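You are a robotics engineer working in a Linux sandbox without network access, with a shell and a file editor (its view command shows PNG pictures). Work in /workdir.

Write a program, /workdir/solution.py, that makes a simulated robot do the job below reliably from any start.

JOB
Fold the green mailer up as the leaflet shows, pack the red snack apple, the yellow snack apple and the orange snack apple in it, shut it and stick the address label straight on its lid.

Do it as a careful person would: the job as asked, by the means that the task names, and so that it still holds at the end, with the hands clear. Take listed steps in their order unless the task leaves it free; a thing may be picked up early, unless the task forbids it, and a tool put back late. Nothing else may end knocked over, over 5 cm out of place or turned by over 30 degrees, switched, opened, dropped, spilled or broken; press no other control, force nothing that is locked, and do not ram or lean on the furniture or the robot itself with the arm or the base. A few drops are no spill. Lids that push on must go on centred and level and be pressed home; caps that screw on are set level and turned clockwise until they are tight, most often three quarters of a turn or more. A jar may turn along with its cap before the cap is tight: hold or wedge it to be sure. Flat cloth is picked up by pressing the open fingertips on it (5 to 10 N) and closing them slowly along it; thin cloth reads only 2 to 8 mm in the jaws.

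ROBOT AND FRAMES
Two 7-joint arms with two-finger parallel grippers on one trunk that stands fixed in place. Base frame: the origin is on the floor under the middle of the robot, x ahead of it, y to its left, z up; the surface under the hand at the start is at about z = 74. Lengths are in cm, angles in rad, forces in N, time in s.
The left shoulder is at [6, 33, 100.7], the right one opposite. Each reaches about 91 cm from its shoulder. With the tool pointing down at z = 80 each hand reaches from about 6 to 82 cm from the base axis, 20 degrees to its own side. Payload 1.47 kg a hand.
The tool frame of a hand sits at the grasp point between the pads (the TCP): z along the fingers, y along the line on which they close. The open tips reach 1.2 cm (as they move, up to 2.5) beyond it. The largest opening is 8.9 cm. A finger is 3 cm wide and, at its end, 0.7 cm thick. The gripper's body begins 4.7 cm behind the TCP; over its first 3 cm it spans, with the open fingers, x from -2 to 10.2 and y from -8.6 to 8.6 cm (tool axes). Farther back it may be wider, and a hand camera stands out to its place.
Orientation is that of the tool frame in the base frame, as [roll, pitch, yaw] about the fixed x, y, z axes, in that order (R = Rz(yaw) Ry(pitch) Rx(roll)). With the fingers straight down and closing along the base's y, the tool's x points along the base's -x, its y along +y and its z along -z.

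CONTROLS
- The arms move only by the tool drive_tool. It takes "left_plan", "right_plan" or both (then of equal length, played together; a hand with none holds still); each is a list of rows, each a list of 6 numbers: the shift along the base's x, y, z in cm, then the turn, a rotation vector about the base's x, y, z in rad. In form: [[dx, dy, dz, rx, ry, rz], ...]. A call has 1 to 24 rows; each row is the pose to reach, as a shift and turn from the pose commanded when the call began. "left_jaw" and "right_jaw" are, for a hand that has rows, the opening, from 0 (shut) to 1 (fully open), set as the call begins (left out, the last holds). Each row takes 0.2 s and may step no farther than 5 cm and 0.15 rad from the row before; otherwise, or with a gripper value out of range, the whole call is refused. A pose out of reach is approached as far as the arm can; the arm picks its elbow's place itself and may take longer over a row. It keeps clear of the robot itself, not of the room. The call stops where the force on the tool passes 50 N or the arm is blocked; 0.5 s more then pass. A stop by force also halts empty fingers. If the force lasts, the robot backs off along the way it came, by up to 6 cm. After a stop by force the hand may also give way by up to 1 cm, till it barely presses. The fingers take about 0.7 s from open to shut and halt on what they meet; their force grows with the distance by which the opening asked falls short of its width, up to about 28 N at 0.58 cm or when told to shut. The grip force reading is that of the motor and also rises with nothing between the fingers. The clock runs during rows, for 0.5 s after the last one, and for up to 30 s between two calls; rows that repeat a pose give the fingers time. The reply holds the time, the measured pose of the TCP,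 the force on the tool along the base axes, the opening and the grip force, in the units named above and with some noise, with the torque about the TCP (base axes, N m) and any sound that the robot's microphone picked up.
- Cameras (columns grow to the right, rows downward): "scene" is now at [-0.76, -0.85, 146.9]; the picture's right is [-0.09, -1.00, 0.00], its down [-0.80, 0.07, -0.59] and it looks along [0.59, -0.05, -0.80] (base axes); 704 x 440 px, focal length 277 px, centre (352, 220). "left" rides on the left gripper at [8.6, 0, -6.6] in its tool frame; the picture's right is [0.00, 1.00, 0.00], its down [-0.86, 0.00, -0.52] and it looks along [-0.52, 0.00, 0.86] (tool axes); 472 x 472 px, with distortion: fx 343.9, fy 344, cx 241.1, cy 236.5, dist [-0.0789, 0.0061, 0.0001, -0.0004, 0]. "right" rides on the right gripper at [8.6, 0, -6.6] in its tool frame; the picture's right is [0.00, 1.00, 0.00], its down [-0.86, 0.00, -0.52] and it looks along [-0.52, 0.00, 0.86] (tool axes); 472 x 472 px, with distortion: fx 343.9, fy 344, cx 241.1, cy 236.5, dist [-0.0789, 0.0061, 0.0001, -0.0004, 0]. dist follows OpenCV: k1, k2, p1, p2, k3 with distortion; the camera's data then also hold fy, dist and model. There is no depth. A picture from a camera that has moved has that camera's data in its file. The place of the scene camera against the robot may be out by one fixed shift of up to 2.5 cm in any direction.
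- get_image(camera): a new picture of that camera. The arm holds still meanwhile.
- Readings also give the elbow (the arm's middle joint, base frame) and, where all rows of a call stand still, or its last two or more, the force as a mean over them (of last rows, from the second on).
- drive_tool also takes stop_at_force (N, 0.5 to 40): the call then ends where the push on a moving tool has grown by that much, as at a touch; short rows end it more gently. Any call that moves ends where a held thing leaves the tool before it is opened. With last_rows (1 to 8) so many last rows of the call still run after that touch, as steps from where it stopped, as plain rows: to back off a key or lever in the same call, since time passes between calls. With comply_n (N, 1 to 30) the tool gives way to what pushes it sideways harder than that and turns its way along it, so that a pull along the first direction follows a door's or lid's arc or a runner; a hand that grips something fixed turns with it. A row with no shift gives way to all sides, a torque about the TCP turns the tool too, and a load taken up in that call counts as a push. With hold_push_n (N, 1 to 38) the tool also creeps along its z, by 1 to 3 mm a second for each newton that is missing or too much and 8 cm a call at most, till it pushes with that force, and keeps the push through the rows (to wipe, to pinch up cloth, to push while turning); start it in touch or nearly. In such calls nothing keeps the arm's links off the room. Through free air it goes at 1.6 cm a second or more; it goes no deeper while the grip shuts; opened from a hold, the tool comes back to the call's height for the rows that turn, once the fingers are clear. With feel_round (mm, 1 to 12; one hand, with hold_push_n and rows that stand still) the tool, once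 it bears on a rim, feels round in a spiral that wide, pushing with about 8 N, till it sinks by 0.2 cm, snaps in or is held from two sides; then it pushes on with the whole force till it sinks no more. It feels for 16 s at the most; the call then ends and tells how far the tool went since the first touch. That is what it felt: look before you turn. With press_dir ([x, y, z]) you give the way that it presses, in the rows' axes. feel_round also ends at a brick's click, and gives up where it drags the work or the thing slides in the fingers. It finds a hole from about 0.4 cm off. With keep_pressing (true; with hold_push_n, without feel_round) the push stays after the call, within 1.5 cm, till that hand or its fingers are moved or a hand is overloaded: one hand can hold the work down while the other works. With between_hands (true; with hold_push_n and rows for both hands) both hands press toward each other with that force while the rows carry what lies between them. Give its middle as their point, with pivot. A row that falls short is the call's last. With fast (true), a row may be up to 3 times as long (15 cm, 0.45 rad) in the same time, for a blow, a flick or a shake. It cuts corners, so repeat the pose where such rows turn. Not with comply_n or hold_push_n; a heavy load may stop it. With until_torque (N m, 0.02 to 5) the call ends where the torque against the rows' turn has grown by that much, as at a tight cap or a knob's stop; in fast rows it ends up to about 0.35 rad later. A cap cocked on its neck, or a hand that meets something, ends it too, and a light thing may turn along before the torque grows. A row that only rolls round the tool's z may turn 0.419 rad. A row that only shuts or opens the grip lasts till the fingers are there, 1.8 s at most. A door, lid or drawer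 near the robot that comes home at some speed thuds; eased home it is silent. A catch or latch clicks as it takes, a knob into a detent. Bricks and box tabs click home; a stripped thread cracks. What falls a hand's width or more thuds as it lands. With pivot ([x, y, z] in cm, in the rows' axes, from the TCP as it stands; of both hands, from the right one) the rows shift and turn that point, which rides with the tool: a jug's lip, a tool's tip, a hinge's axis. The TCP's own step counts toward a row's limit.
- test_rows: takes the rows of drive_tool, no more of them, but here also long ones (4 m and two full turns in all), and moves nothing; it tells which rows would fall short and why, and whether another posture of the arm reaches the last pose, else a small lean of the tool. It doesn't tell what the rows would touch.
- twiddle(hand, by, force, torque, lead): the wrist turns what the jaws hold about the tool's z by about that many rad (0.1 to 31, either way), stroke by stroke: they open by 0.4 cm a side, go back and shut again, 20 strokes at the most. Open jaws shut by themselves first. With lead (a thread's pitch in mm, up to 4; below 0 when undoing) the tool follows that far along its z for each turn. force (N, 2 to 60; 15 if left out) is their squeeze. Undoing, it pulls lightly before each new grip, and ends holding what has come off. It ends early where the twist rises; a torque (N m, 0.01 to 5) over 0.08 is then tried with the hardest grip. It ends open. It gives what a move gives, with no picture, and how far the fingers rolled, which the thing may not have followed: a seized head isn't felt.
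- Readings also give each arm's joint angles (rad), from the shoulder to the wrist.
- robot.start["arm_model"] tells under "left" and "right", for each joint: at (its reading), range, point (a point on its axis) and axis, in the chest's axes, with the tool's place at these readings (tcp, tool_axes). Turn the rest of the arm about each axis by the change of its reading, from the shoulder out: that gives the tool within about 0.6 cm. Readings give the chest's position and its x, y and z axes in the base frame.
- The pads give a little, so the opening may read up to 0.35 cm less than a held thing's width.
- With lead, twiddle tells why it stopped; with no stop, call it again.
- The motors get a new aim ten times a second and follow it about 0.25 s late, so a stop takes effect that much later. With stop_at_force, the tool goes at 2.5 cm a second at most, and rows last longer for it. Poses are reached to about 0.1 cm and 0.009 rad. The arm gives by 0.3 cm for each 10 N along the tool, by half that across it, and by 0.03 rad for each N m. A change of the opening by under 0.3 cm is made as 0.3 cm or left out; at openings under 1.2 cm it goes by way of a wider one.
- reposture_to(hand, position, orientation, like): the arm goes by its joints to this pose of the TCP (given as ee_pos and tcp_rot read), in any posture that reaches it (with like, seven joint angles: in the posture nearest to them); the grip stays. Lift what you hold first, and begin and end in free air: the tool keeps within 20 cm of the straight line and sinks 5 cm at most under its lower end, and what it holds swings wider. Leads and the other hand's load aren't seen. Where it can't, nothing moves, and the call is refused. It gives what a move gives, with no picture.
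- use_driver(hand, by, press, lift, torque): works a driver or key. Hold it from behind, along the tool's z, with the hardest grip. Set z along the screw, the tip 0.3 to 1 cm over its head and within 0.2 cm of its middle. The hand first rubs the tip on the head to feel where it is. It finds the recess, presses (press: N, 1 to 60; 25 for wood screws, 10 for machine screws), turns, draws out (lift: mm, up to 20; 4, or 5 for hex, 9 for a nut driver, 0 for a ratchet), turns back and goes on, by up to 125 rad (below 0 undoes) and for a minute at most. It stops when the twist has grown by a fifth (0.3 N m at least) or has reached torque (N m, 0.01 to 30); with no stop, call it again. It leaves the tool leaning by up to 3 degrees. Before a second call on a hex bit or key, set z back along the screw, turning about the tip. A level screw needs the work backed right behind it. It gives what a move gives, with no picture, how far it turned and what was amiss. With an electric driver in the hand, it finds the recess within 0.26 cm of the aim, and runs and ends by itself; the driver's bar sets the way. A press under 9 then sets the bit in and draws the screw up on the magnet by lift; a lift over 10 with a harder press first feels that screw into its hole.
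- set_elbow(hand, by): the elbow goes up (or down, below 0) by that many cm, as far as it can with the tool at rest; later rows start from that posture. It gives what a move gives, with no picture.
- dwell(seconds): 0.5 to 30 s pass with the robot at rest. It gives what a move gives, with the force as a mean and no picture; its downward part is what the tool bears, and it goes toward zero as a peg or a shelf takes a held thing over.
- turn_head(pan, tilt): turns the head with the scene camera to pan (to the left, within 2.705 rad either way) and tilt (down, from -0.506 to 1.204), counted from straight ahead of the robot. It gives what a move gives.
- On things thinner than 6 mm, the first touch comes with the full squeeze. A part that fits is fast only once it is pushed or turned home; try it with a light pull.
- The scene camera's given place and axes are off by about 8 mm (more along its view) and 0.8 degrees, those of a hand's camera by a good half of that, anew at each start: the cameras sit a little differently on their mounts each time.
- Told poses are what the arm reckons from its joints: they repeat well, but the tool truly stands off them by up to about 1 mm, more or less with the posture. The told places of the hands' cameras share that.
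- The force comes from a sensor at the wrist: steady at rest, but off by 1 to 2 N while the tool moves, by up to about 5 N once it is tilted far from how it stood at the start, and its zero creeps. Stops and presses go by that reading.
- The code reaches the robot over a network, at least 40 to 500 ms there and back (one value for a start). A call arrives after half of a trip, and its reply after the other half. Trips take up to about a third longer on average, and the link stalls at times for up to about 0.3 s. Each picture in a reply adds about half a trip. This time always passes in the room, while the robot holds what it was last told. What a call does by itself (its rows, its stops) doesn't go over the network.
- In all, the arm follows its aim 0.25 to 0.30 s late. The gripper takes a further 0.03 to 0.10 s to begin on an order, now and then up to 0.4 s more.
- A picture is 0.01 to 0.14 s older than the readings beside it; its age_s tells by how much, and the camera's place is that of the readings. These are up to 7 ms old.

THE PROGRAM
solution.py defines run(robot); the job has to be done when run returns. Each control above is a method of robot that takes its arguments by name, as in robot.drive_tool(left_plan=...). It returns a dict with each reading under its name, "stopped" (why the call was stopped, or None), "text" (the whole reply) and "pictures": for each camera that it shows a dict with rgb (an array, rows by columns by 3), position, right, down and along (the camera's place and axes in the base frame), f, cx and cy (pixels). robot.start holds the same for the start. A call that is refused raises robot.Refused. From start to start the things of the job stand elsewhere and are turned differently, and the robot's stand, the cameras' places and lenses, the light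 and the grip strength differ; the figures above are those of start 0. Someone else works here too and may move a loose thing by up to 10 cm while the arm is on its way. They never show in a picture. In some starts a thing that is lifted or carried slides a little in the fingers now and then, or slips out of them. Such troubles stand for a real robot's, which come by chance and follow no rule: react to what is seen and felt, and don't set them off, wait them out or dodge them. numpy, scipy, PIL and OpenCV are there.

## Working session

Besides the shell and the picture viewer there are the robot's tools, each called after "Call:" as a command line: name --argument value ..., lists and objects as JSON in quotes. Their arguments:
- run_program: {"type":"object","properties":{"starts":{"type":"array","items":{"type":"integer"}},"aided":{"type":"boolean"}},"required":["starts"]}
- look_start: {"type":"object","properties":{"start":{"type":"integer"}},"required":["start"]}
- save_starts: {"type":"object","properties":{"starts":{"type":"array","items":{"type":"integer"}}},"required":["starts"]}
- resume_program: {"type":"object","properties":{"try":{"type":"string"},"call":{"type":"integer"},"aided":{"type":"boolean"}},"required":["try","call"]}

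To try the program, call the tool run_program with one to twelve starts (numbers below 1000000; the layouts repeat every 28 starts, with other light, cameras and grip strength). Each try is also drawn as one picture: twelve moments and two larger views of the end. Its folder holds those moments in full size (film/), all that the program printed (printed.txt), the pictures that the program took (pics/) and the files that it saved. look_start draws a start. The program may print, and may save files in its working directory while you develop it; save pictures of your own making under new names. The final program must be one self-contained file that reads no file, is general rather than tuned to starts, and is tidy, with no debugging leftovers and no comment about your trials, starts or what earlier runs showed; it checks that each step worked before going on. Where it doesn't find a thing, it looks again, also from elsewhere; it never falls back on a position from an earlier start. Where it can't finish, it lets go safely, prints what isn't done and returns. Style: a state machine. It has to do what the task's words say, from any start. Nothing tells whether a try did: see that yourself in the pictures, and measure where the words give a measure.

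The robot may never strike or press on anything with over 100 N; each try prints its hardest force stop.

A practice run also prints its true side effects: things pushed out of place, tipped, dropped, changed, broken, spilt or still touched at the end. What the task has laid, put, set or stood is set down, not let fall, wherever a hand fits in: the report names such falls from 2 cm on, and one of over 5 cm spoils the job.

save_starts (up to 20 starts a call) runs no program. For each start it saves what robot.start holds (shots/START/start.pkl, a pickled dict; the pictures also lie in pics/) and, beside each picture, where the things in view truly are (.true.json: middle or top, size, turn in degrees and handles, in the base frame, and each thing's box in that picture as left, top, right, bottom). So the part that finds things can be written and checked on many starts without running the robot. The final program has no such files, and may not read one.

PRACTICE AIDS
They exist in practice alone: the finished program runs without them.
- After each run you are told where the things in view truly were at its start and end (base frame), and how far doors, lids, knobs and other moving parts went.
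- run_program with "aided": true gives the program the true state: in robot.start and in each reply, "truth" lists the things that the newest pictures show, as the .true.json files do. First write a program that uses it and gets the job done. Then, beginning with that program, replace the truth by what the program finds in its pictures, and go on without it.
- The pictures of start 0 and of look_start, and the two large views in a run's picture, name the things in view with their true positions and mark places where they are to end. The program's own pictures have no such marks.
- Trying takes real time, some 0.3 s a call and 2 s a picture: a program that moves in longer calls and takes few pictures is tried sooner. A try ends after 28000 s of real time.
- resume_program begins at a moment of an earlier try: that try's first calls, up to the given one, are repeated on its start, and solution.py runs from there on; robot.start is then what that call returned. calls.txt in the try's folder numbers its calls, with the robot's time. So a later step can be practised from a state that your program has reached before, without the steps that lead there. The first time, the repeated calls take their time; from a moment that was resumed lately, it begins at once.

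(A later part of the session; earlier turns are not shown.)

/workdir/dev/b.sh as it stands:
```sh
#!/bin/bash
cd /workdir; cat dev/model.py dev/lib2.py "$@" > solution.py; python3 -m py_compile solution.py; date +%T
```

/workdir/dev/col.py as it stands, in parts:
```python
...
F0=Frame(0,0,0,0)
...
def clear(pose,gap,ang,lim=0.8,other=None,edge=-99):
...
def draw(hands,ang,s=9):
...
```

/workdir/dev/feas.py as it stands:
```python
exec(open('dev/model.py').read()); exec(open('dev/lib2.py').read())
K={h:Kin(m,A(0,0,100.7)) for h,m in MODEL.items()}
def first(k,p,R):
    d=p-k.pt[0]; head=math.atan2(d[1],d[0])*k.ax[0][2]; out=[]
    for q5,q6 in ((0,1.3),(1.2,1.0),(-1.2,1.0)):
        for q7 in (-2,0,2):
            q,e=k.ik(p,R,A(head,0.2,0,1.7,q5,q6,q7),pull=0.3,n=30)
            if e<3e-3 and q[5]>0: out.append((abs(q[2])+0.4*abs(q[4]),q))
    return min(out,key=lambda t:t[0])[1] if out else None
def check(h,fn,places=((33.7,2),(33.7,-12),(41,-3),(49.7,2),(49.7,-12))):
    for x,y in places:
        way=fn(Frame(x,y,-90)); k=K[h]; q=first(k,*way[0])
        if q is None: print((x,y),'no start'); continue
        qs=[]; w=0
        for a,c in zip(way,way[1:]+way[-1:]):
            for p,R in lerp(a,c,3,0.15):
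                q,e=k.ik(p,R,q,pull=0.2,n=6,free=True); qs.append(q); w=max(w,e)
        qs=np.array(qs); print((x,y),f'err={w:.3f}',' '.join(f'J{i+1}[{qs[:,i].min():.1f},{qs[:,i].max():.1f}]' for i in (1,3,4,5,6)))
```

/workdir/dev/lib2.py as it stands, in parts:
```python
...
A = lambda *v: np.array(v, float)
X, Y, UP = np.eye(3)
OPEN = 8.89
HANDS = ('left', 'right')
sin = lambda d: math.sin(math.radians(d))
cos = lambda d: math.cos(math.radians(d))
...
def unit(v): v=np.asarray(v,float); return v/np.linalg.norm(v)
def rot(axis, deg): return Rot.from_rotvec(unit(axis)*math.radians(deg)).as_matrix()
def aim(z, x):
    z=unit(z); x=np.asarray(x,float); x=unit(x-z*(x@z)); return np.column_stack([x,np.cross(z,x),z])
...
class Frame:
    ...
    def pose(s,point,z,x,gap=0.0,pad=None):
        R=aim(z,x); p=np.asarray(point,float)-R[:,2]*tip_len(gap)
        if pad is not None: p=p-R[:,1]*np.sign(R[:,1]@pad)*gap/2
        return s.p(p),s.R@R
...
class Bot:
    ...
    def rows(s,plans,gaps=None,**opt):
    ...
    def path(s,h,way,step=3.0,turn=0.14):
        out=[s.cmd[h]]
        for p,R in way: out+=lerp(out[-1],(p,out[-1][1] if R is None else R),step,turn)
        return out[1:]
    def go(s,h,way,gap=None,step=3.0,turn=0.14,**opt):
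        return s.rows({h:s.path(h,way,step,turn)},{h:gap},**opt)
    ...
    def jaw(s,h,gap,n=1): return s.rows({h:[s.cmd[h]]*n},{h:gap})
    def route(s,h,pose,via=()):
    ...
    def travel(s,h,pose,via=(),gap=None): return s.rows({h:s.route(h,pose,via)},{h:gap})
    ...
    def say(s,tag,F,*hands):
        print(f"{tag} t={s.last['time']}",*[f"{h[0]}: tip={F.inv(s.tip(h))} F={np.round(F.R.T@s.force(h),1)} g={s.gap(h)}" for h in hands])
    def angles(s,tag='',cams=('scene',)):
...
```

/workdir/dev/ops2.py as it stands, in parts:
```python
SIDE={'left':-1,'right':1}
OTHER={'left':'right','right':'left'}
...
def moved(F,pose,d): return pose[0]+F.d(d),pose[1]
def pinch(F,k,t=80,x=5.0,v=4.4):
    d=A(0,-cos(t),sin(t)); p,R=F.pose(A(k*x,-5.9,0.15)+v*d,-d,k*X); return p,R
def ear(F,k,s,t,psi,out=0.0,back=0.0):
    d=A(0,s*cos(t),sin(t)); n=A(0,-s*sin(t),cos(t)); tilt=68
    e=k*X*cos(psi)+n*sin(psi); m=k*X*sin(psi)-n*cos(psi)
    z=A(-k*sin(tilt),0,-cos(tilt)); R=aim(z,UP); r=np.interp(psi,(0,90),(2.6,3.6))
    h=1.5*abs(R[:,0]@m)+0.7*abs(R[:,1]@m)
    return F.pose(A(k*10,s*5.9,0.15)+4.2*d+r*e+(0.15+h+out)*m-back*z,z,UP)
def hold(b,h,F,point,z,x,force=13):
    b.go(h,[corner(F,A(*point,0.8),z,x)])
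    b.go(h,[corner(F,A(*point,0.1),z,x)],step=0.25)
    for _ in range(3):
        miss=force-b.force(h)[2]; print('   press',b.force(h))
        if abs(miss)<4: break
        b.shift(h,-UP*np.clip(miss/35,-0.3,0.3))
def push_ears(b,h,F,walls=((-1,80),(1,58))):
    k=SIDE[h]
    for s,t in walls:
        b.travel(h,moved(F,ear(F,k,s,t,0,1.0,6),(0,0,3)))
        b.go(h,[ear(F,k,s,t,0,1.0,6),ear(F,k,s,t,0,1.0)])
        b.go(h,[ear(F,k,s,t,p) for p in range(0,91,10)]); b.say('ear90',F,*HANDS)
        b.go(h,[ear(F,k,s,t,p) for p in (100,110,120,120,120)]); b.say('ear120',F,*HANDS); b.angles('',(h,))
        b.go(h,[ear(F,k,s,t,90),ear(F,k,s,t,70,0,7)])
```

```bash
cd /workdir
python3 - <<'E'
s=open('dev/ops2.py').read()
a=s.index('def ear('); c=s.index('def hold(')
s=s[:a]+'''def ear(F,k,s,t,psi,out=0.0,back=0.0):
    d=A(0,s*cos(t),sin(t)); n=A(0,-s*sin(t),cos(t)); tilt=62 if s>0 else 50
    e=k*X*cos(psi)+n*sin(psi); m=k*X*sin(psi)-n*cos(psi)
    z=A(-k*sin(tilt),-0.2*(s>0),-cos(tilt)); R=aim(z,UP+0.5*n); r=np.interp(psi,(0,90),(2.8,3.6))
    h=1.5*abs(R[:,0]@m)+0.7*abs(R[:,1]@m)
    return F.pose(A(k*10,s*5.9,0.15)+4.0*d+r*e+(0.15+h+out)*m-back*unit(z),z,R[:,0])
def under(F,k,x,z,y=-3.5,tilt=50): return F.pose((k*x,y,z),(-k*sin(tilt),0,-cos(tilt)),Y)
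RAISE=[(23.6,1.0),(21.5,2.5),(18.5,4.5),(15,6),(12,6.3),(10.0,6.0)]
def tipped(F,pose,deg):
    o=F.p((0,5.9,0)); R=rot(F.d(X),-deg); return o+R@(pose[0]-o),R@pose[1]
def wrap(F,k,x,z,phi,g,y=-1.0):
    zz=A(-k*sin(phi),0,-cos(phi)); return F.pose((k*x,y,z),zz,-Y,g,-k*X+UP*0.3)
WRAP=[(19.5,8.0,55),(15,11.2,55),(10.6,12.4,55),(7.4,11.3,50),(5.9,9.0,42),(5.6,7.3,30),(5.4,5.2,15),(5.3,3.2,0)]
def alpha(F,k,lift=0.0,out=0.0,lean=20):
    z=A(-k*-0.1,sin(lean),-cos(lean)); return F.pose((k*10.2,2.5-out,6.3+lift),z,k*X,OPEN,Y)
'''+s[c:]
open('dev/ops2.py','w').write(s)
E
cat > dev/t1.py <<'E'
exec(open('dev/col.py').read()); exec(open('dev/ops2.py').read())
pl=((38,-3),(42,-12),(52,2),(52,-12))
print('back ear')
for psi,t,o,bk in ((0,52,.8,5),(0,52,.8,0),(0,52,0,0),(30,65,0,0),(60,70,0,0),(90,62,0,0),(110,60,0,0)):
    print(psi,o,bk,clear(ear(F0,1,1,t,psi,o,bk),0,{'front':80,'back':t,'Rf':61,'Rb':psi},other=(pinch(F0,-1),0.3),lim=1.2))
print('raise')
for (x,z),h in zip(RAISE,(10,20,38,58,80,97)): print(x,clear(under(F0,1,x,z),0,dict(front=78,back=52,Rf=90,Rb=90,R1=h),other=(pinch(F0,-1),0.3)))
ang=dict(front=90,back=90,Rf=90,Rb=90,Lf=82,Lb=82,L1=50)
print('alpha',clear(alpha(F0,-1),OPEN,ang,lim=1.5))
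ims=[]
for (x,z,p),(h1,h) in zip(WRAP,((50,0),(70,0),(90,0),(90,18),(90,33),(90,45),(90,57),(90,65))):
    a=dict(ang,R1=h1,R2=h,R3=h); P=wrap(F0,1,x,z,p,5.2)
    print(x,z,clear(P,5.2,a,other=(alpha(F0,-1),OPEN)))
    if p in (42,0): ims.append(draw([(P,5.2),(alpha(F0,-1),OPEN)],a))
cv2.imwrite('dev/a.png',np.vstack(ims))
for h,k in SIDE.items():
    print(h); 
    check(h,lambda F:[ear(F,k,1,52,0),ear(F,k,1,60,110)],pl)
    check(h,lambda F:[ear(F,k,-1,80,0),ear(F,k,-1,80,120)],pl)
    check(h,lambda F:[under(F,k,*c) for c in RAISE],pl)
    check(h,lambda F:[wrap(F,k,*c,5.2) for c in WRAP],pl)
    check(h,lambda F:[alpha(F,k)],pl); break
E
python3 dev/t1.py
```

```text
back ear
0 0.8 5 hands:25.0
0 0.8 0 tip+/Rbear:0.9 tip+/table:0.4 fin+/Rbear:0.8 tip-/Rbear:0.3 tip-/table:0.3 fin-/Rbear:-0.0 hands:21.1
0 0 0 tip+/Rbear:0.1 tip+/table:0.9 fin+/Rbear:0.2 tip-/Rbear:-0.1 tip-/table:0.8 fin-/Rbear:-0.1 hands:20.8
30 0 0 tip+/Rbear:0.3 tip-/Rbear:-0.0 fin-/Rbear:1.1 hands:20.1
60 0 0 tip+/Rbear:0.0 tip-/Rbear:0.0 hands:18.0
90 0 0 tip+/Rbear:0.0 tip-/Rbear:0.3 hands:16.2
110 0 0 tip+/Rbear:0.0 fin+/Rwing:0.4 knu+/Rwing:0.2 tip-/Rbear:0.4 body/Rwing:0.6 hands:14.9
raise
23.6 tip+/R3:0.5 tip+/table:0.5 tip-/R3:-0.1 fin-/R3:0.7 hands:26.8
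21.5 tip+/R3:0.6 fin+/R3:0.3 tip-/R3:-0.1 fin-/R3:-0.1 hands:24.6
18.5 tip-/R3:0.4 fin-/R3:-0.1 knu-/R3:-0.0 hands:21.6
15 tip+/R2:0.7 tip+/R3:0.7 tip-/R1:0.6 tip-/R2:0.1 tip-/R3:0.0 fin-/R3:-0.1 knu-/R3:-0.1 hands:18.0
12 tip+/R1:0.4 tip+/R2:0.6 tip-/R1:-0.1 tip-/R2:-0.0 tip-/R3:0.3 hands:15.0
10.0 tip+/Rfear:-0.1 tip+/R1:0.2 tip-/Rfear:-0.1 tip-/R1:-0.1 tip-/R2:0.2 tip-/R3:0.7 hands:13.0
alpha tip+/Lbear:0.0 tip-/front:-0.1 tip-/Lfear:0.0 tip-/L1:0.9 fin-/front:0.6 fin-/Lfear:0.7 cam/L3:-0.1
19.5 8.0 hands:25.1
15 11.2 tip+/R3:-0.1 hands:20.2
10.6 12.4 tip+/R3:-0.1 hands:15.7
7.4 11.3 tip+/R3:-0.1 tip-/R1:0.3 tip-/R2:0.3 tip-/R3:0.6 hands:12.6
5.9 9.0 tip+/R3:-0.1 tip-/Rfear:-0.1 tip-/Rbear:-0.1 tip-/R1:-0.1 tip-/R2:0.5 hands:11.8
5.6 7.3 tip+/R3:-0.1 tip-/Rfear:-0.0 tip-/Rbear:-0.0 tip-/R1:-0.1 hands:10.7
5.4 5.2 tip+/R3:-0.1 tip-/Rfear:0.3 tip-/Rbear:0.3 tip-/R1:-0.1 fin-/R1:0.6 fin-/R2:0.8 hands:9.0
5.3 3.2 tip+/R3:-0.1 tip-/Rfear:0.3 tip-/Rbear:0.3 tip-/R1:0.0 fin-/Rfear:0.3 fin-/Rbear:0.5 fin-/R1:0.0 fin-/R2:0.1 fin-/R3:0.6 hands:6.9
left
(38, -3) err=0.000 J2[0.4,0.5] J4[2.2,2.3] J5[1.2,1.3] J6[1.2,1.2] J7[-3.0,-3.0]
(42, -12) err=0.000 J2[0.5,0.7] J4[2.0,2.1] J5[1.3,1.4] J6[1.1,1.1] J7[-2.9,-2.9]
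(52, 2) err=0.000 J2[0.7,0.9] J4[1.6,1.7] J5[1.1,1.1] J6[1.3,1.4] J7[-2.8,-2.8]
(52, -12) err=0.000 J2[0.8,0.9] J4[1.5,1.7] J5[1.2,1.3] J6[1.2,1.2] J7[-2.7,-2.7]
(38, -3) err=0.000 J2[-0.0,0.1] J4[2.7,2.8] J5[1.6,1.6] J6[0.8,0.8] J7[-2.1,-2.1]
(42, -12) err=0.000 J2[0.2,0.2] J4[2.4,2.6] J5[1.7,1.8] J6[0.7,0.7] J7[-2.1,-2.0]
(52, 2) err=0.000 J2[0.3,0.3] J4[2.3,2.4] J5[1.3,1.3] J6[0.9,0.9] J7[-2.0,-1.9]
(52, -12) err=0.000 J2[0.4,0.4] J4[2.1,2.3] J5[1.5,1.5] J6[0.8,0.8] J7[-1.9,-1.8]
(38, -3) err=0.000 J2[-0.1,0.1] J4[2.7,2.8] J5[1.3,1.5] J6[0.8,0.9] J7[-1.2,-1.0]
(42, -12) err=0.000 J2[0.1,0.2] J4[2.5,2.6] J5[1.5,1.7] J6[0.7,0.8] J7[-1.1,-0.9]
(52, 2) err=0.000 J2[0.3,0.4] J4[2.3,2.3] J5[1.1,1.2] J6[0.9,1.0] J7[-1.0,-0.9]
(52, -12) err=0.000 J2[0.3,0.4] J4[2.2,2.3] J5[1.3,1.5] J6[0.8,0.9] J7[-1.0,-0.8]
(38, -3) err=0.000 J2[-0.1,0.1] J4[2.4,2.7] J5[-0.0,1.4] J6[0.4,1.0] J7[2.1,3.9]
(42, -12) err=0.000 J2[0.1,0.4] J4[2.1,2.5] J5[0.1,1.6] J6[0.4,0.9] J7[2.2,3.9]
(52, 2) err=0.000 J2[0.3,0.4] J4[2.1,2.2] J5[0.1,1.2] J6[0.6,1.1] J7[2.2,3.6]
(52, -12) err=0.000 J2[0.3,0.6] J4[1.7,2.2] J5[0.1,1.4] J6[0.6,1.0] J7[2.3,3.8]
(38, -3) err=0.000 J2[-0.3,-0.3] J4[2.7,2.7] J5[-0.2,-0.2] J6[0.3,0.3] J7[2.6,2.6]
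(42, -12) no start
(52, 2) err=0.000 J2[0.2,0.2] J4[2.4,2.4] J5[-0.7,-0.7] J6[0.4,0.4] J7[2.7,2.7]
(52, -12) err=0.000 J2[0.4,0.4] J4[2.0,2.0] J5[-0.6,-0.6] J6[0.6,0.6] J7[2.8,2.8]
```

View /workdir/dev/a.png

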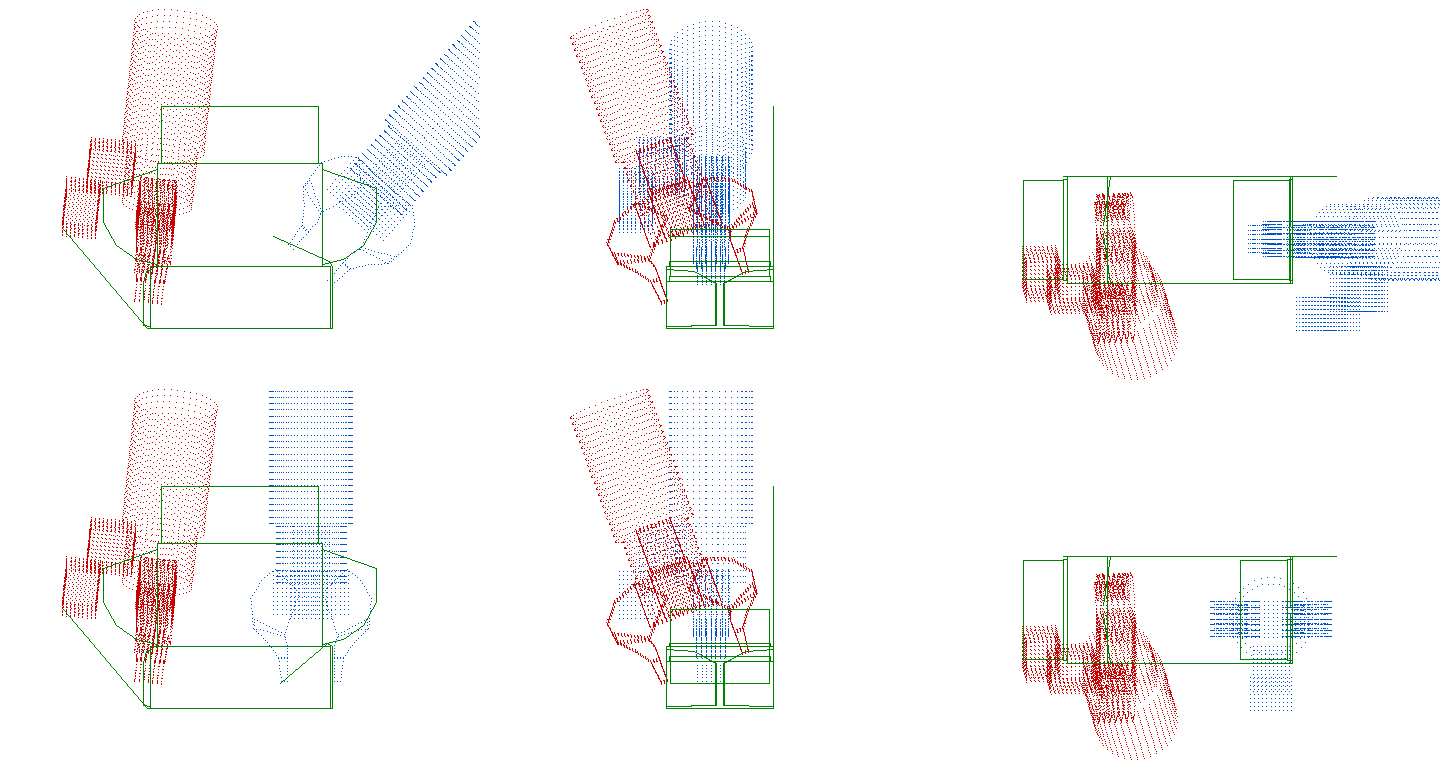

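```bash
cd /workdir; python3 - <<'E'
s=open('dev/ops2.py').read()
s=s.replace("z=A(-k*sin(tilt),-0.2*(s>0),-cos(tilt)); R=aim(z,UP+0.5*n)","z=A(-k*sin(tilt),0,-cos(tilt)); R=aim(z,UP+0.5*n*(s<0))").replace("tilt=62 if","tilt=65 if").replace("+4.0*d+r*e","+4.2*d+r*e")
a=s.index('def wrap('); c=s.index('def hold(')
s=s[:a]+'''def wrap(F,k,x,z,phi,g,y=-0.5,lean=30):
    R=rot(Y,k*phi)@rot(X,lean)@aim(-UP,Y); zz=R[:,2]
    return F.pose(A(k*x,y,z)-zz*1.5*sin(lean)/cos(lean),zz,R[:,0],g,-k*X+UP*0.3)
WRAP=[(19.5,8.0,55),(15,11.2,55),(10.6,12.4,55),(7.4,11.3,50),(5.9,9.0,46),(5.6,7.3,30),(5.4,5.2,15),(5.3,3.2,0)]
def alpha(F,k,lift=0.0,out=0.0,lean=20):
    R=rot(X,lean)@rot(Y,k*15)@aim(-UP,-k*X); return F.pose((k*10.2,2.3-out,6.3+lift),R[:,2],R[:,0],OPEN,Y)
'''+s[c:]
s=s[:s.index('def push_ears(')]+'''def push_ears(b,h,F):
    k=SIDE[h]
    for s,ts,end in ((-1,(80,80,80),125),(1,(53,70,62),105)):
        E=lambda p,*a:ear(F,k,s,np.interp(p,(0,45,100),ts),p,*a)
        b.travel(h,moved(F,E(0,0.8,4.5),(0,0,4)))
        b.go(h,[E(0,0.8,4.5),E(0,0.8)]+[E(p) for p in np.linspace(0,end,13)]); b.say('ear',F,*HANDS); b.angles('',(h,))
        b.go(h,[E(90),E(70,0,8)])
def raise_side(b,h,F):
    k=SIDE[h]; o=OTHER[h]; P=pinch(F,-k)
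    b.travel(h,under(F,k,27.5,8))
    b.go(o,[tipped(F,P,d) for d in (6,12,17)]); b.angles('tipped',(h,))
    b.go(h,[under(F,k,27.5,1.0),under(F,k,*RAISE[0])])
    b.go(o,[tipped(F,P,d) for d in (12,6,0)]); b.angles('on',(h,))
    b.go(h,[under(F,k,*c) for c in RAISE[1:]],step=1.0); b.say('up',F,*HANDS); b.angles('up',(h,'scene'))
    b.go(h,[under(F,k,*c) for c in ((13,6),(18,5),(25,7),(27,14))])
'''
open('dev/ops2.py','w').write(s)
E
sed -i 's/0,.8,5/0,.8,4.5/' dev/t1.py; python3 dev/t1.py
cat > dev/r.py <<'E'
def run(robot):
    b=Bot(robot); F=Frame(43,-3,-90)
    b.rows({'left':b.route('left',(A(38,22,95),aim((0,-.5,-1),-Y))),'right':b.path('right',[pinch(F,1)],1.0)})
    push_ears(b,'left',F)
    raise_side(b,'left',F)
    b.travel('left',moved(F,pinch(F,-1,x=6.5),(0,-2,12)),[F.p((-20,-8,22))],gap=4)
    b.go('left',[pinch(F,-1,x=6.5)]); b.jaw('left',0); b.jaw('right',4)
    b.go('right',[moved(F,pinch(F,1),(0,-1.5,8)),moved(F,pinch(F,1),(10,-1.5,12))])
    b.angles('handed',('scene',))
    push_ears(b,'right',F)
    raise_side(b,'right',F)
    b.angles('end',('scene','right'))
E
sed -i 's/def pinch(F,k,t=80,x=5.0,v=4.4):/def pinch(F,k,t=80,x=None,v=4.4):\n    x=x or (5 if k>0 else 6.5)/' dev/ops2.py; sed -i "s/b.travel(h,moved(F,E(0,0.8,4.5),(0,0,4)))/b.travel(h,moved(F,E(0,0.8,4.5),(0,0,4)),gap=0)/" dev/ops2.py
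dev/b.sh dev/ops2.py dev/r.py
```

```text
back ear
0 0.8 5 hands:24.5
0 0.8 0 tip+/Rbear:0.8 tip+/table:0.7 fin+/Rbear:0.8 tip-/Rbear:-0.1 tip-/table:0.7 fin-/Rbear:-0.1 hands:21.1
0 0 0 tip+/Rbear:0.1 tip+/table:1.2 fin+/Rbear:0.3 tip-/Rbear:-0.1 tip-/table:1.2 fin-/Rbear:-0.1 hands:20.8
30 0 0 tip+/Rbear:0.5 tip-/Rbear:-0.0 fin-/Rbear:1.0 hands:19.9
60 0 0 tip+/Rbear:0.3 tip-/Rbear:0.0 hands:18.0
90 0 0 tip+/Rbear:0.0 tip-/Rbear:0.0 hands:15.9
110 0 0 tip+/Rbear:0.0 tip-/Rbear:0.2 hands:14.9
raise
23.6 tip+/R3:0.5 tip+/table:0.5 tip-/R3:-0.1 fin-/R3:0.7 hands:26.8
21.5 tip+/R3:0.6 fin+/R3:0.3 tip-/R3:-0.1 fin-/R3:-0.1 hands:24.6
18.5 hands:21.6
15 hands:18.0
12 tip+/R1:0.4 tip+/R2:0.6 tip-/R1:-0.1 tip-/R2:-0.0 tip-/R3:0.3 hands:15.0
10.0 tip+/Rfear:-0.1 tip+/R1:0.2 tip-/Rfear:-0.1 tip-/R1:-0.1 tip-/R2:0.2 tip-/R3:0.7 hands:13.0
alpha tip+/front:0.0 tip+/Lfear:0.1 tip+/L1:0.6 fin+/front:1.0 fin+/Lfear:1.0 tip-/Lbear:0.0
19.5 8.0 hands:21.5
15 11.2 tip-/R3:-0.1 hands:16.6
10.6 12.4 tip-/R3:-0.1 hands:12.1
7.4 11.3 tip+/R1:0.3 tip+/R2:0.3 tip+/R3:0.6 tip-/R3:-0.1 hands:9.0
5.9 9.0 tip+/Rfear:-0.1 tip+/R1:-0.1 tip+/R2:0.6 fin+/R1:0.6 fin+/R2:0.7 tip-/R3:-0.1 hands:8.2
5.6 7.3 tip+/Rfear:-0.0 tip+/R1:-0.1 fin+/R1:0.7 tip-/R3:-0.1 hands:6.7
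5.4 5.2 tip+/Rfear:0.3 tip+/Rbear:0.7 tip+/R1:-0.1 tip+/R2:0.8 fin+/R1:0.5 fin+/R2:0.8 tip-/R3:-0.1 hands:5.0
5.3 3.2 tip+/Rfear:0.3 tip+/Rbear:0.4 tip+/R1:0.0 tip+/R2:0.1 tip+/R3:0.8 fin+/Rfear:0.3 fin+/R1:0.0 fin+/R2:0.0 fin+/R3:0.6 knu+/R1:0.5 knu+/R2:0.5 tip-/R3:-0.1 knu-/front:0.7 hands:3.1
left
(38, -3) err=0.000 J2[0.3,0.5] J4[2.3,2.4] J5[1.5,1.5] J6[1.1,1.1] J7[-2.7,-2.7]
(42, -12) err=0.000 J2[0.5,0.6] J4[2.1,2.2] J5[1.6,1.7] J6[1.0,1.1] J7[-2.6,-2.6]
(52, 2) err=0.000 J2[0.6,0.8] J4[1.8,1.9] J5[1.3,1.3] J6[1.2,1.2] J7[-2.5,-2.5]
(52, -12) err=0.000 J2[0.7,0.8] J4[1.7,1.9] J5[1.5,1.5] J6[1.0,1.1] J7[-2.5,-2.5]
(38, -3) err=0.000 J2[-0.0,0.0] J4[2.7,2.8] J5[1.6,1.6] J6[0.8,0.8] J7[-2.1,-2.1]
(42, -12) err=0.000 J2[0.2,0.2] J4[2.4,2.6] J5[1.7,1.8] J6[0.7,0.7] J7[-2.1,-2.0]
(52, 2) err=0.000 J2[0.3,0.3] J4[2.3,2.4] J5[1.3,1.3] J6[0.9,0.9] J7[-2.0,-1.9]
(52, -12) err=0.000 J2[0.4,0.4] J4[2.1,2.3] J5[1.5,1.5] J6[0.8,0.8] J7[-1.9,-1.8]
(38, -3) err=0.000 J2[-0.1,0.1] J4[2.7,2.8] J5[1.3,1.5] J6[0.8,0.9] J7[-1.2,-1.0]
(42, -12) err=0.000 J2[0.1,0.2] J4[2.5,2.6] J5[1.5,1.7] J6[0.7,0.8] J7[-1.1,-0.9]
(52, 2) err=0.000 J2[0.3,0.4] J4[2.3,2.3] J5[1.1,1.2] J6[0.9,1.0] J7[-1.0,-0.9]
(52, -12) err=0.000 J2[0.3,0.4] J4[2.2,2.3] J5[1.3,1.5] J6[0.8,0.9] J7[-1.0,-0.8]
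(38, -3) err=2.270 J2[-0.3,0.6] J4[2.1,3.0] J5[2.1,3.0] J6[-0.5,0.8] J7[-4.8,-1.4]
(42, -12) err=0.163 J2[-0.1,0.7] J4[1.8,2.8] J5[2.5,3.0] J6[-0.5,0.7] J7[-2.1,-1.6]
(52, 2) err=0.000 J2[0.1,0.5] J4[2.0,2.6] J5[1.8,2.6] J6[-0.3,0.9] J7[-1.9,-1.4]
(52, -12) err=0.000 J2[0.2,0.8] J4[1.5,2.5] J5[2.3,2.7] J6[-0.6,0.7] J7[-1.8,-1.5]
(38, -3) no start
(42, -12) err=0.000 J2[0.2,0.2] J4[2.5,2.5] J5[-0.9,-0.9] J6[0.0,0.0] J7[-0.0,-0.0]
(52, 2) err=0.000 J2[0.2,0.2] J4[2.5,2.5] J5[1.0,1.0] J6[0.1,0.1] J7[-2.1,-2.1]
(52, -12) err=0.000 J2[0.4,0.4] J4[2.3,2.3] J5[-0.1,-0.1] J6[0.0,0.0] J7[-0.8,-0.8]
09:26:37
```

```bash
cd /workdir
python3 - <<'E'
s=open('dev/ops2.py').read()
a=s.index('def wrap('); c=s.index('def hold(')
s=s[:a]+'''def wrap(F,k,x,z,g,phi=3,y=-1.0): return F.pose((k*x,y,z),(-k*sin(phi),0,-cos(phi)),-Y,g,-k*X)
def alpha(F,k,lift=0.0,out=0.0,lean=12):
    R=rot(X,lean)@rot(Y,-k*5)@aim(-UP,k*X); return F.pose((k*10.2,2.65-out,6.45+lift),R[:,2],R[:,0],OPEN,Y)
def shove(F,k,y,x=8.0): 
    z=A(-k*0.85,-0.25,-0.5); return F.pose(A(k*x,y,5.3)+1.5*aim(z,Y)[:,0],z,Y)
'''+s[c:]
open('dev/ops2.py','w').write(s)
E
dev/b.sh dev/ops2.py dev/r.py
```

```text
09:28:43
```

Call:
resume_program --try "runs/023_start7" --call 53 --aided true

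```text
start 7: the program crashed; ended at 151 s after 22 calls; force stops 1, the hardest at 68 N; side effects: apple mailer front is still touched; picture: runs/026_start7/film.png
truly, at the start (base frame, cm): green mailer middle [48.4, 3.6, 74.1], turned -105.0 degrees; snack apple middle [48.2, -34.5, 76.5], turned -3.0 degrees; green mailer inside top [48.8, 3.5, 74.3], turned -105.0 degrees; snack apple middle [62.7, -37.9, 76.6], turned -105.0 degrees; snack apple middle [61.9, -20.2, 76.6], turned -143.0 degrees; address label middle [60.8, 35.2, 81.5], turned -94.0 degrees; green mailer front wall middle [39.4, 6.0, 74.1], turned to 0.0 degrees (shut 90.0, open 0.0); green mailer left front ear middle [42.8, 18.2, 74.1], turned to -0.0 degrees (shut 90.0, open 0.0); green mailer left outer wall middle [52.0, 16.9, 74.1], turned to -0.0 degrees (shut 90.0, open 0.0); green mailer back wall middle [57.4, 1.1, 74.1], turned to -0.0 degrees (shut 90.0, open 0.0); green mailer left wall top middle [53.0, 20.5, 74.1], turned to 0.0 degrees (shut 90.0, open 0.0); green mailer left back ear middle [60.6, 13.3, 74.1], turned to 0.0 degrees (shut 90.0, open 0.0); green mailer right inner wall middle [42.8, -17.0, 74.1], turned to 0.0 degrees (shut 90.0, open 0.0); green mailer right front ear middle [36.2, -6.2, 74.1], turned to -0.0 degrees (shut 90.0, open 0.0); green mailer left inner wall middle [54.0, 24.1, 74.1], turned to 0.0 degrees (shut 90.0, open 0.0); green mailer right outer wall middle [44.8, -9.7, 74.1], turned to -0.0 degrees (shut 90.0, open 0.0)
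truly, at the end (base frame, cm): green mailer middle [43.1, -2.6, 74.4], turned -90.0 degrees; snack apple middle [48.2, -34.5, 76.5], turned -3.0 degrees; green mailer inside top [43.5, -2.6, 74.5], turned -90.0 degrees; snack apple middle [62.7, -37.9, 76.6], turned -105.0 degrees; snack apple middle [61.9, -20.2, 76.6], turned -143.0 degrees; green mailer front wall middle [36.6, -2.7, 77.8], turned to 78.6 degrees (shut 90.0, open 0.0); green mailer right front ear middle [36.7, -15.3, 77.6], turned to 0.5 degrees (shut 90.0, open 0.0); green mailer left front ear middle [38.9, 8.5, 78.3], turned to 62.4 degrees (shut 90.0, open 0.0); green mailer right outer wall middle [43.2, -16.4, 74.3], turned to 0.7 degrees (shut 90.0, open 0.0); green mailer left outer wall middle [43.0, 11.2, 74.5], turned to -1.1 degrees (shut 90.0, open 0.0); green mailer right wall top middle [43.2, -20.2, 74.3], turned to 0.2 degrees (shut 90.0, open 0.0); green mailer left inner wall middle [43.1, 16.1, 78.2], turned to 1.3 degrees (shut 90.0, open 0.0); green mailer back wall middle [51.2, -2.6, 76.9], turned to 50.7 degrees (shut 90.0, open 0.0); green mailer left wall top middle [43.0, 14.8, 74.8], turned to 67.6 degrees (shut 90.0, open 0.0); green mailer right back ear middle [51.2, -15.2, 76.7], turned to 0.1 degrees (shut 90.0, open 0.0); green mailer left back ear middle [51.1, 10.0, 77.0], turned to 0.6 degrees (shut 90.0, open 0.0)
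truly, parts that move: green mailer front wall turns from 90 (shut) to 0 (open) degrees: 0 at the start, 0 to 79.8 on the way, 78.6 at the end; green mailer left front ear turns from 90 (shut) to 0 (open) degrees: -0 at the start, -0 to 121.7 on the way, 62.4 at the end; green mailer left outer wall turns from 90 (shut) to 0 (open) degrees: -0 at the start, -4.8 to 2.4 on the way, -1.1 at the end; green mailer back wall turns from 90 (shut) to 0 (open) degrees: -0 at the start, -0 to 52.6 on the way, 50.7 at the end; green mailer left wall top turns from 90 (shut) to 0 (open) degrees: 0 at the start, -0.2 to 129.2 on the way, 67.6 at the end; green mailer left back ear turns from 90 (shut) to 0 (open) degrees: 0 at the start, 0 to 0.6 on the way, 0.6 at the end; green mailer right inner wall turns from 90 (shut) to 0 (open) degrees: 0 at the start, 0 to 0.1 on the way, 0.1 at the end; green mailer right front ear turns from 90 (shut) to 0 (open) degrees: -0 at the start, -0 to 0.5 on the way, 0.5 at the end
ear t=116.1 l: tip=[-8.63 -3.22  4.9 ] F=[-0.1 -0.4 -0.3] g=0.0 r: tip=[ 5.04 -6.7   4.48] F=[ 0.8 -0.6  0.5] g=0.33
ANG  M=(43.0, -3.1, 74.2, -90.0, 0) L front ear=121.4 front=79.7 back=52.6
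  STOP stopped in row 3 (left hand): the arm was blocked (hand on something outside); the command
ear t=122.0 l: tip=[-17.2   10.05   7.15] F=[ 0.9 -0.6 -0.3] g=0.0 r: tip=[ 5.03 -6.67  4.51] F=[0.  0.1 0.2] g=0.27
ANG  M=(43.0, -3.1, 74.2, -90.0, 0) front=79.6 back=52.6 L front ear=62.4
ANG tipped M=(43.4, -3.1, 75.9, -90.0, 17) front=79.5 back=52.1 L front ear=62.4
ANG on M=(43.1, -3.1, 74.3, -90.0, 1) L inner=9.2 front=79.5 L top=10.0 L outer=2.4 L front ear=62.4 back=51.8
up t=137.3 l: tip=[-10.02  -3.53   6.05] F=[-1.9  0.3 -0.2] g=0.0 r: tip=[ 5.12 -6.69  4.51] F=[ 2.1 -0.5  0.2] g=0.27
ANG up M=(43.0, -3.2, 74.2, -90.0, 0) L front ear=97.2 front=79.7 L inner=8.2 L outer=2.3 L top=129.2 back=51.3
  STOP stopped in row 4 (left hand): the force on the tool passed its limit at 68 N (the readings
Traceback (most recent call last):
  File "solution.py", line 189, in run
    b.go('left',[pinch(F,-1,x=6.5)]); b.jaw('left',0); b.jaw('right',4)
    ~~~~^^^^^^^^^^^^^^^^^^^^^^^^^^^^
  File "solution.py", line 103, in go
    return s.rows({h:s.path(h,way,step,turn)},{h:gap},**opt)
           ~~~~~~^^^^^^^^^^^^^^^^^^^^^^^^^^^^^^^^^^^^^^^^^^^
  File "solution.py", line 91, in rows
    raise Trouble(f'{h} fell short q={s.q(h)} '+s.last['text'][:500])
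<run_path>.Trouble: left fell short q=[ 1.76  0.74 -1.29  1.98 -2.34 -0.92 -1.46] time: 150.5
left_ee_pos: [35.45, 3.39, 84.31]
left_tcp_rot: [2.977, -0.002, 1.571]
left_wrist_force: [0.1, -0.4, -0.2]
left_moment: [0.05, 0.01, 0.01]
left_finger_gap: 3.99
left_gripper_force: 0.1
left_joint angles: [1.765, 0.745, -1.286, 1.981, -2.339, -0.922, -1.456]
left_elbow: [6.9, 11.51, 121.19]
left hand out of reach, approached as far as the arm can: row 4 (row 4: the arm would meet the other arm; short by 1.2 cm and 0.0 rad)
right_ee_pos: [35.93, -7.64, 81.11]
right_tcp_rot: [-2.962, 0.
```

View /workdir/runs/026_start7/film.png

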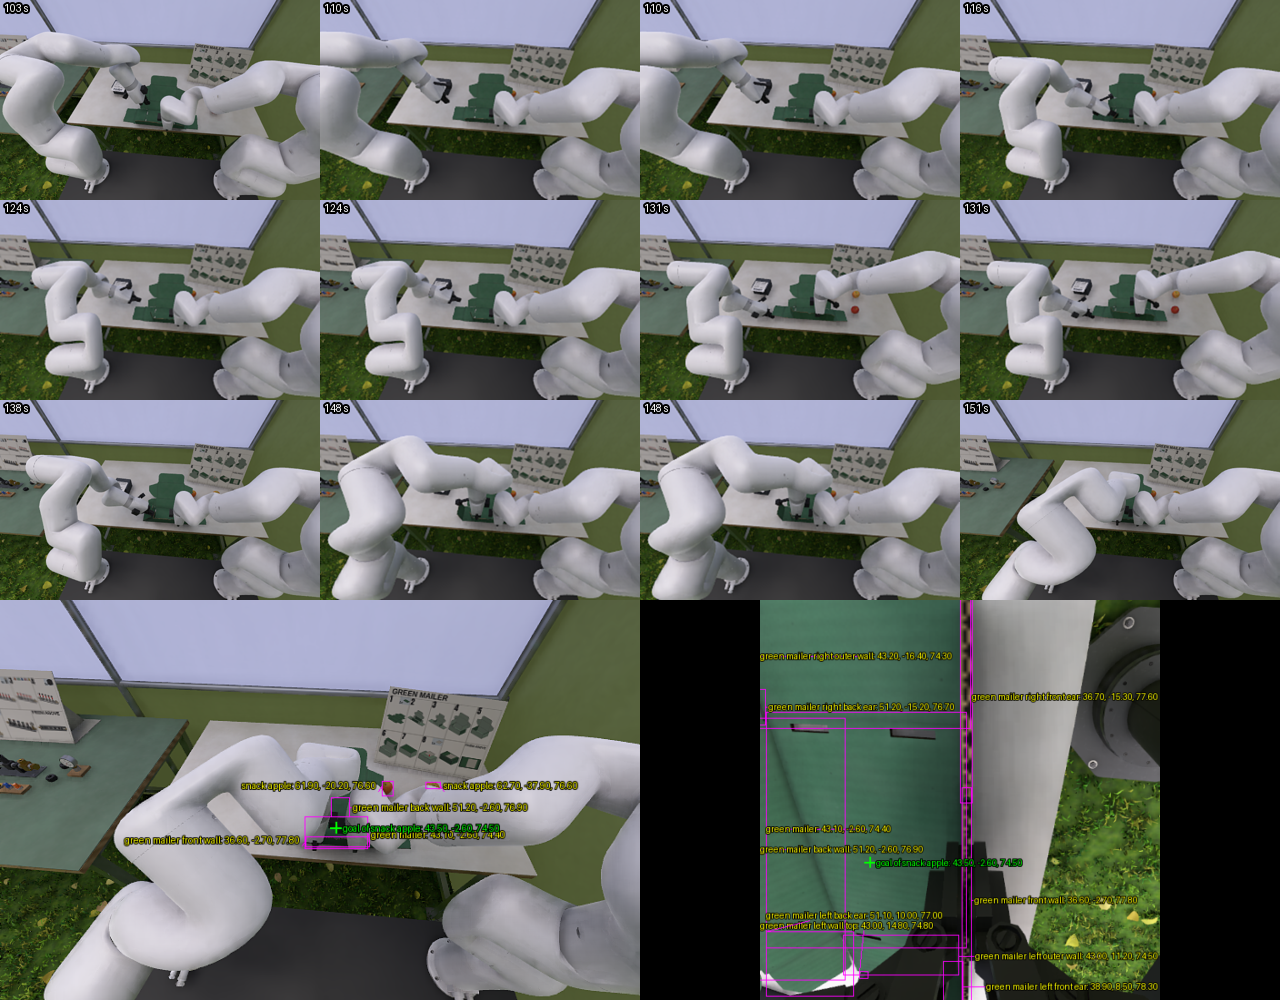

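```bash
cd /workdir
ls runs/026_start7/film; cat dev/summ.py; python3 dev/summ.py | head -40
```

```text
00_103s.png
01_110s.png
02_110s.png
03_116s.png
04_124s.png
05_124s.png
06_131s.png
07_131s.png
08_138s.png
09_148s.png
10_148s.png
11_151s.png
import json,pickle,numpy as np
for s in range(28):
    T={}
    ap=[]
    for c in ('scene','left','right'):
        d=json.load(open(f'shots/{s}/pics/000_{c}.true.json'))
        for t in d['things']:
            if t['name']=='snack apple':
                if t['centre'] not in [a['centre'] for a in ap]: ap.append(t)
            else: T[t['name']]=t
    st=pickle.load(open(f'shots/{s}/start.pkl','rb'))
    m=T.get('green mailer'); l=T.get('address label')
    print(s,'M',m and (m['centre'],m['size'],m['yaw']),'L',l and (l['centre'],l['size'],l['yaw'],l['tilt']))
    print('    A',[(a['centre'],a['size'][:3]) for a in ap], [k for k in T if 'mailer' not in k and 'label' not in k])
    print('    hands',st['left_ee_pos'],st['right_ee_pos'],st['head pan, tilt'],st['chest position'])
0 M ([45.1, -10.2, 74.1], [20.6, 11.8, 0.3], -107.0) L ([57.5, 27.6, 81.5], [10.0, 10.0, 0.0], -112.0, 0)
    A [([42.8, -41.4, 76.5], [5.2, 5.2, 5.0]), ([51.9, -41.7, 76.6], [5.3, 5.5, 5.2]), ([63.5, -30.9, 76.6], [5.3, 5.6, 5.3])] []
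    hands [49.69, 2.61, 102.49] [48.12, -44.08, 98.8] [-0.089, 0.934] [-0.01, -0.01, 100.71]
1 M ([55.0, -10.7, 74.1], [20.6, 11.8, 0.3], -100.0) L ([62.0, 31.3, 81.5], [10.0, 10.0, 0.0], -116.0, 0)
    A [([42.9, -32.6, 76.5], [5.2, 5.2, 5.0]), ([57.2, -40.8, 76.6], [5.3, 5.5, 5.2]), ([78.2, -30.3, 76.6], [5.3, 5.6, 5.3])] []
    hands [39.13, 3.26, 106.9] [49.57, -35.94, 97.8] [-0.023, 0.888] [-0.01, -0.01, 100.7]
2 M ([46.7, 5.4, 74.1], [20.6, 11.8, 0.3], -102.0) L ([55.3, 37.2, 81.5], [10.0, 10.0, 0.0], -70.0, 0)
    A [([56.3, -20.4, 76.5], [5.2, 5.2, 5.0]), ([39.7, -33.9, 76.6], [5.3, 5.5, 5.2]), ([66.0, -25.4, 76.6], [5.3, 5.6, 5.3])] []
    hands [43.9, 14.57, 102.81] [42.34, -18.72, 104.59] [-0.073, 0.923] [0.01, -0.02, 100.7]
3 M ([59.0, -9.3, 74.1], [20.6, 11.8, 0.3], 42.0) L ([47.7, 31.8, 81.5], [10.0, 10.0, 0.0], -108.0, 0)
    A [([55.5, -49.3, 76.5], [5.2, 5.2, 5.0]), ([48.0, -28.7, 76.6], [5.3, 5.5, 5.2]), ([55.7, -41.2, 76.6], [5.3, 5.6, 5.3])] []
    hands [38.34, 7.98, 107.24] [43.94, -40.93, 108.08] [0.021, 0.92] [0.0, 0.0, 100.69]
4 M ([56.2, -4.4, 74.1], [20.6, 11.8, 0.3], -103.0) L ([54.7, 29.1, 81.5], [10.0, 10.0, 0.0], -95.0, 0)
    A [([45.7, -35.6, 76.5], [5.2, 5.2, 5.0]), ([65.3, -33.3, 76.6], [5.3, 5.5, 5.2]), ([77.6, -27.2, 76.6], [5.3, 5.6, 5.3])] []
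    hands [38.58, 6.55, 108.37] [41.9, -33.65, 102.36] [-0.072, 0.85] [0.02, 0.01, 100.7]
5 M ([48.0, 0.6, 74.1], [20.6, 11.8, 0.3], -100.0) L ([64.3, 38.0, 81.5], [10.0, 10.0, 0.0], -124.0, 0)
    A [([61.3, -31.2, 76.5], [5.2, 5.2, 5.0]), ([60.8, -19.5, 76.6], [5.3, 5.5, 5.2]), ([39.1, -28.8, 76.6], [5.3, 5.6, 5.3])] []
    hands [36.58, 13.93, 108.45] [45.2, -22.67, 101.25] [0.024, 0.918] [0.01, 0.01, 100.69]
6 M ([50.9, -4.6, 74.1], [20.6, 11.8, 0.3], -65.0) L ([59.4, 23.1, 81.5], [10.0, 10.0, 0.0], -61.0, 0)
    A [([34.2, -29.7, 76.5], [5.2, 5.2, 5.0]), ([59.2, -39.6, 76.6], [5.3, 5.5, 5.2]), ([64.8, -28.1, 76.6], [5.3, 5.6, 5.3])] []
    hands [38.96, 3.9, 106.13] [42.67, -26.43, 105.19] [-0.045, 0.963] [-0.01, 0.0, 100.7]
7 M ([48.4, 3.6, 74.1], [20.6, 11.8, 0.3], -105.0) L ([60.8, 35.2, 81.5], [10.0, 10.0, 0.0], -94.0, 0)
    A [([48.2, -34.5, 76.5], [5.2, 5.2, 5.0]), ([62.7, -37.9, 76.6], [5.3, 5.5, 5.2]), ([61.9, -20.2, 76.6], [5.3, 5.6, 5.3])] []
    hands [45.51, 8.5, 102.08] [39.47, -24.05, 106.08] [0.08, 0.906] [0.0, -0.01, 100.7]
8 M ([50.8, 8.8, 74.1], [20.6, 11.8, 0.3], -95.0) L ([67.6, 39.3, 81.5], [10.0, 10.0, 0.0], -124.0, 0)
    A [([42.3, -13.4, 76.6], [5.2, 5.2, 5.0]), ([50.6, -23.7, 76.6], [5.3, 5.5, 5.2]), ([69.3, -23.0, 76.6], [5.3, 5.6, 5.3])] []
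    hands [42.75, 17.66, 103.79] [43.26, -16.56, 104.53] [0.087, 0.897] [-0.0, -0.01, 100.71]
9 M ([54.5, 8.8, 74.1], [20.6, 11.8, 0.3], -102.0) L ([60.2, 43.2, 81.5], [10.0, 10.0, 0.0], -122.0, 0)
    A [([47.5, -33.2, 76.5], [5.2, 5.2, 5.0]), ([63.2, -27.5, 76.6], [5.3, 5.5, 5.2]), ([69.9, -16.4, 76.6], [5.3, 5.6, 5.3])] []
    hands [41.78, 19.91, 105.17] [41.14, -21.21, 105.22] [0.169, 0.925] [0.0, 0.0, 100.71]
10 M ([69.5, -5.5, 74.1], [20.6, 11.8, 0.3], 62.0) L ([48.1, 32.6, 81.5], [10.0, 10.0, 0.0], -81.0, 0)
    A [([49.8, -27.0, 76.5], [5.2, 5.2, 5.0]), ([44.2, -12.8, 76.6], [5.3, 5.5, 5.2]), ([61.6, -42.1, 76.6], [5.3, 5.6, 5.3])] []
    hands [44.25, 13.53, 105.54] [47.93, -26.67, 97.81] [-0.045, 0.888] [-0.01, -0.0, 100.7]
11 M ([53.1, -0.6, 74.1], [20.6, 11.8, 0.3], -66.0) L ([57.2, 27.8, 81.5], [10.0, 10.0, 0.0], -81.0, 0)
    A [([65.2, -32.6, 76.5], [5.2, 5.2, 5.0]), ([52.1, -40.2, 76.6], [5.3, 5.5, 5.2]), ([76.0, -28.3, 76.6], [5.3, 5.6, 5.3])] []
    hands [44.74, 11.8, 103.71] [44.82, -34.9, 102.46] [0.058, 0.703] [0.01, 0.01, 100.7]
12 M ([56.6, -8.4, 74.1], [20.6, 11.8, 0.3], -105.0) L ([65.0, 24.4, 81.5], [10.0, 10.0, 0.0], -65.0, 0)
    A [([46.3, -42.3, 76.5], [5.2, 5.2, 5.0]), ([63.0, -45.3, 76.6], [5.3, 5.5, 5.2]), ([37.6, -35.2, 76.6], [5.3, 5.6, 5.3])] []
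    hands [45.6, 7.89, 102.94] [49.65, -38.78, 107.65] [-0.047, 0.946] [-0.0, 0.02, 100.7]
13 M ([51.3, -2.9, 74.1], [20.6, 11.8, 0.3], -68.0) L ([56.7, 40.0, 81.5], [10.0, 10.0, 0.0], -63.0, 0)Exception ignored on flushing sys.stdout:
BrokenPipeError: [Errno 32] Broken pipe
```

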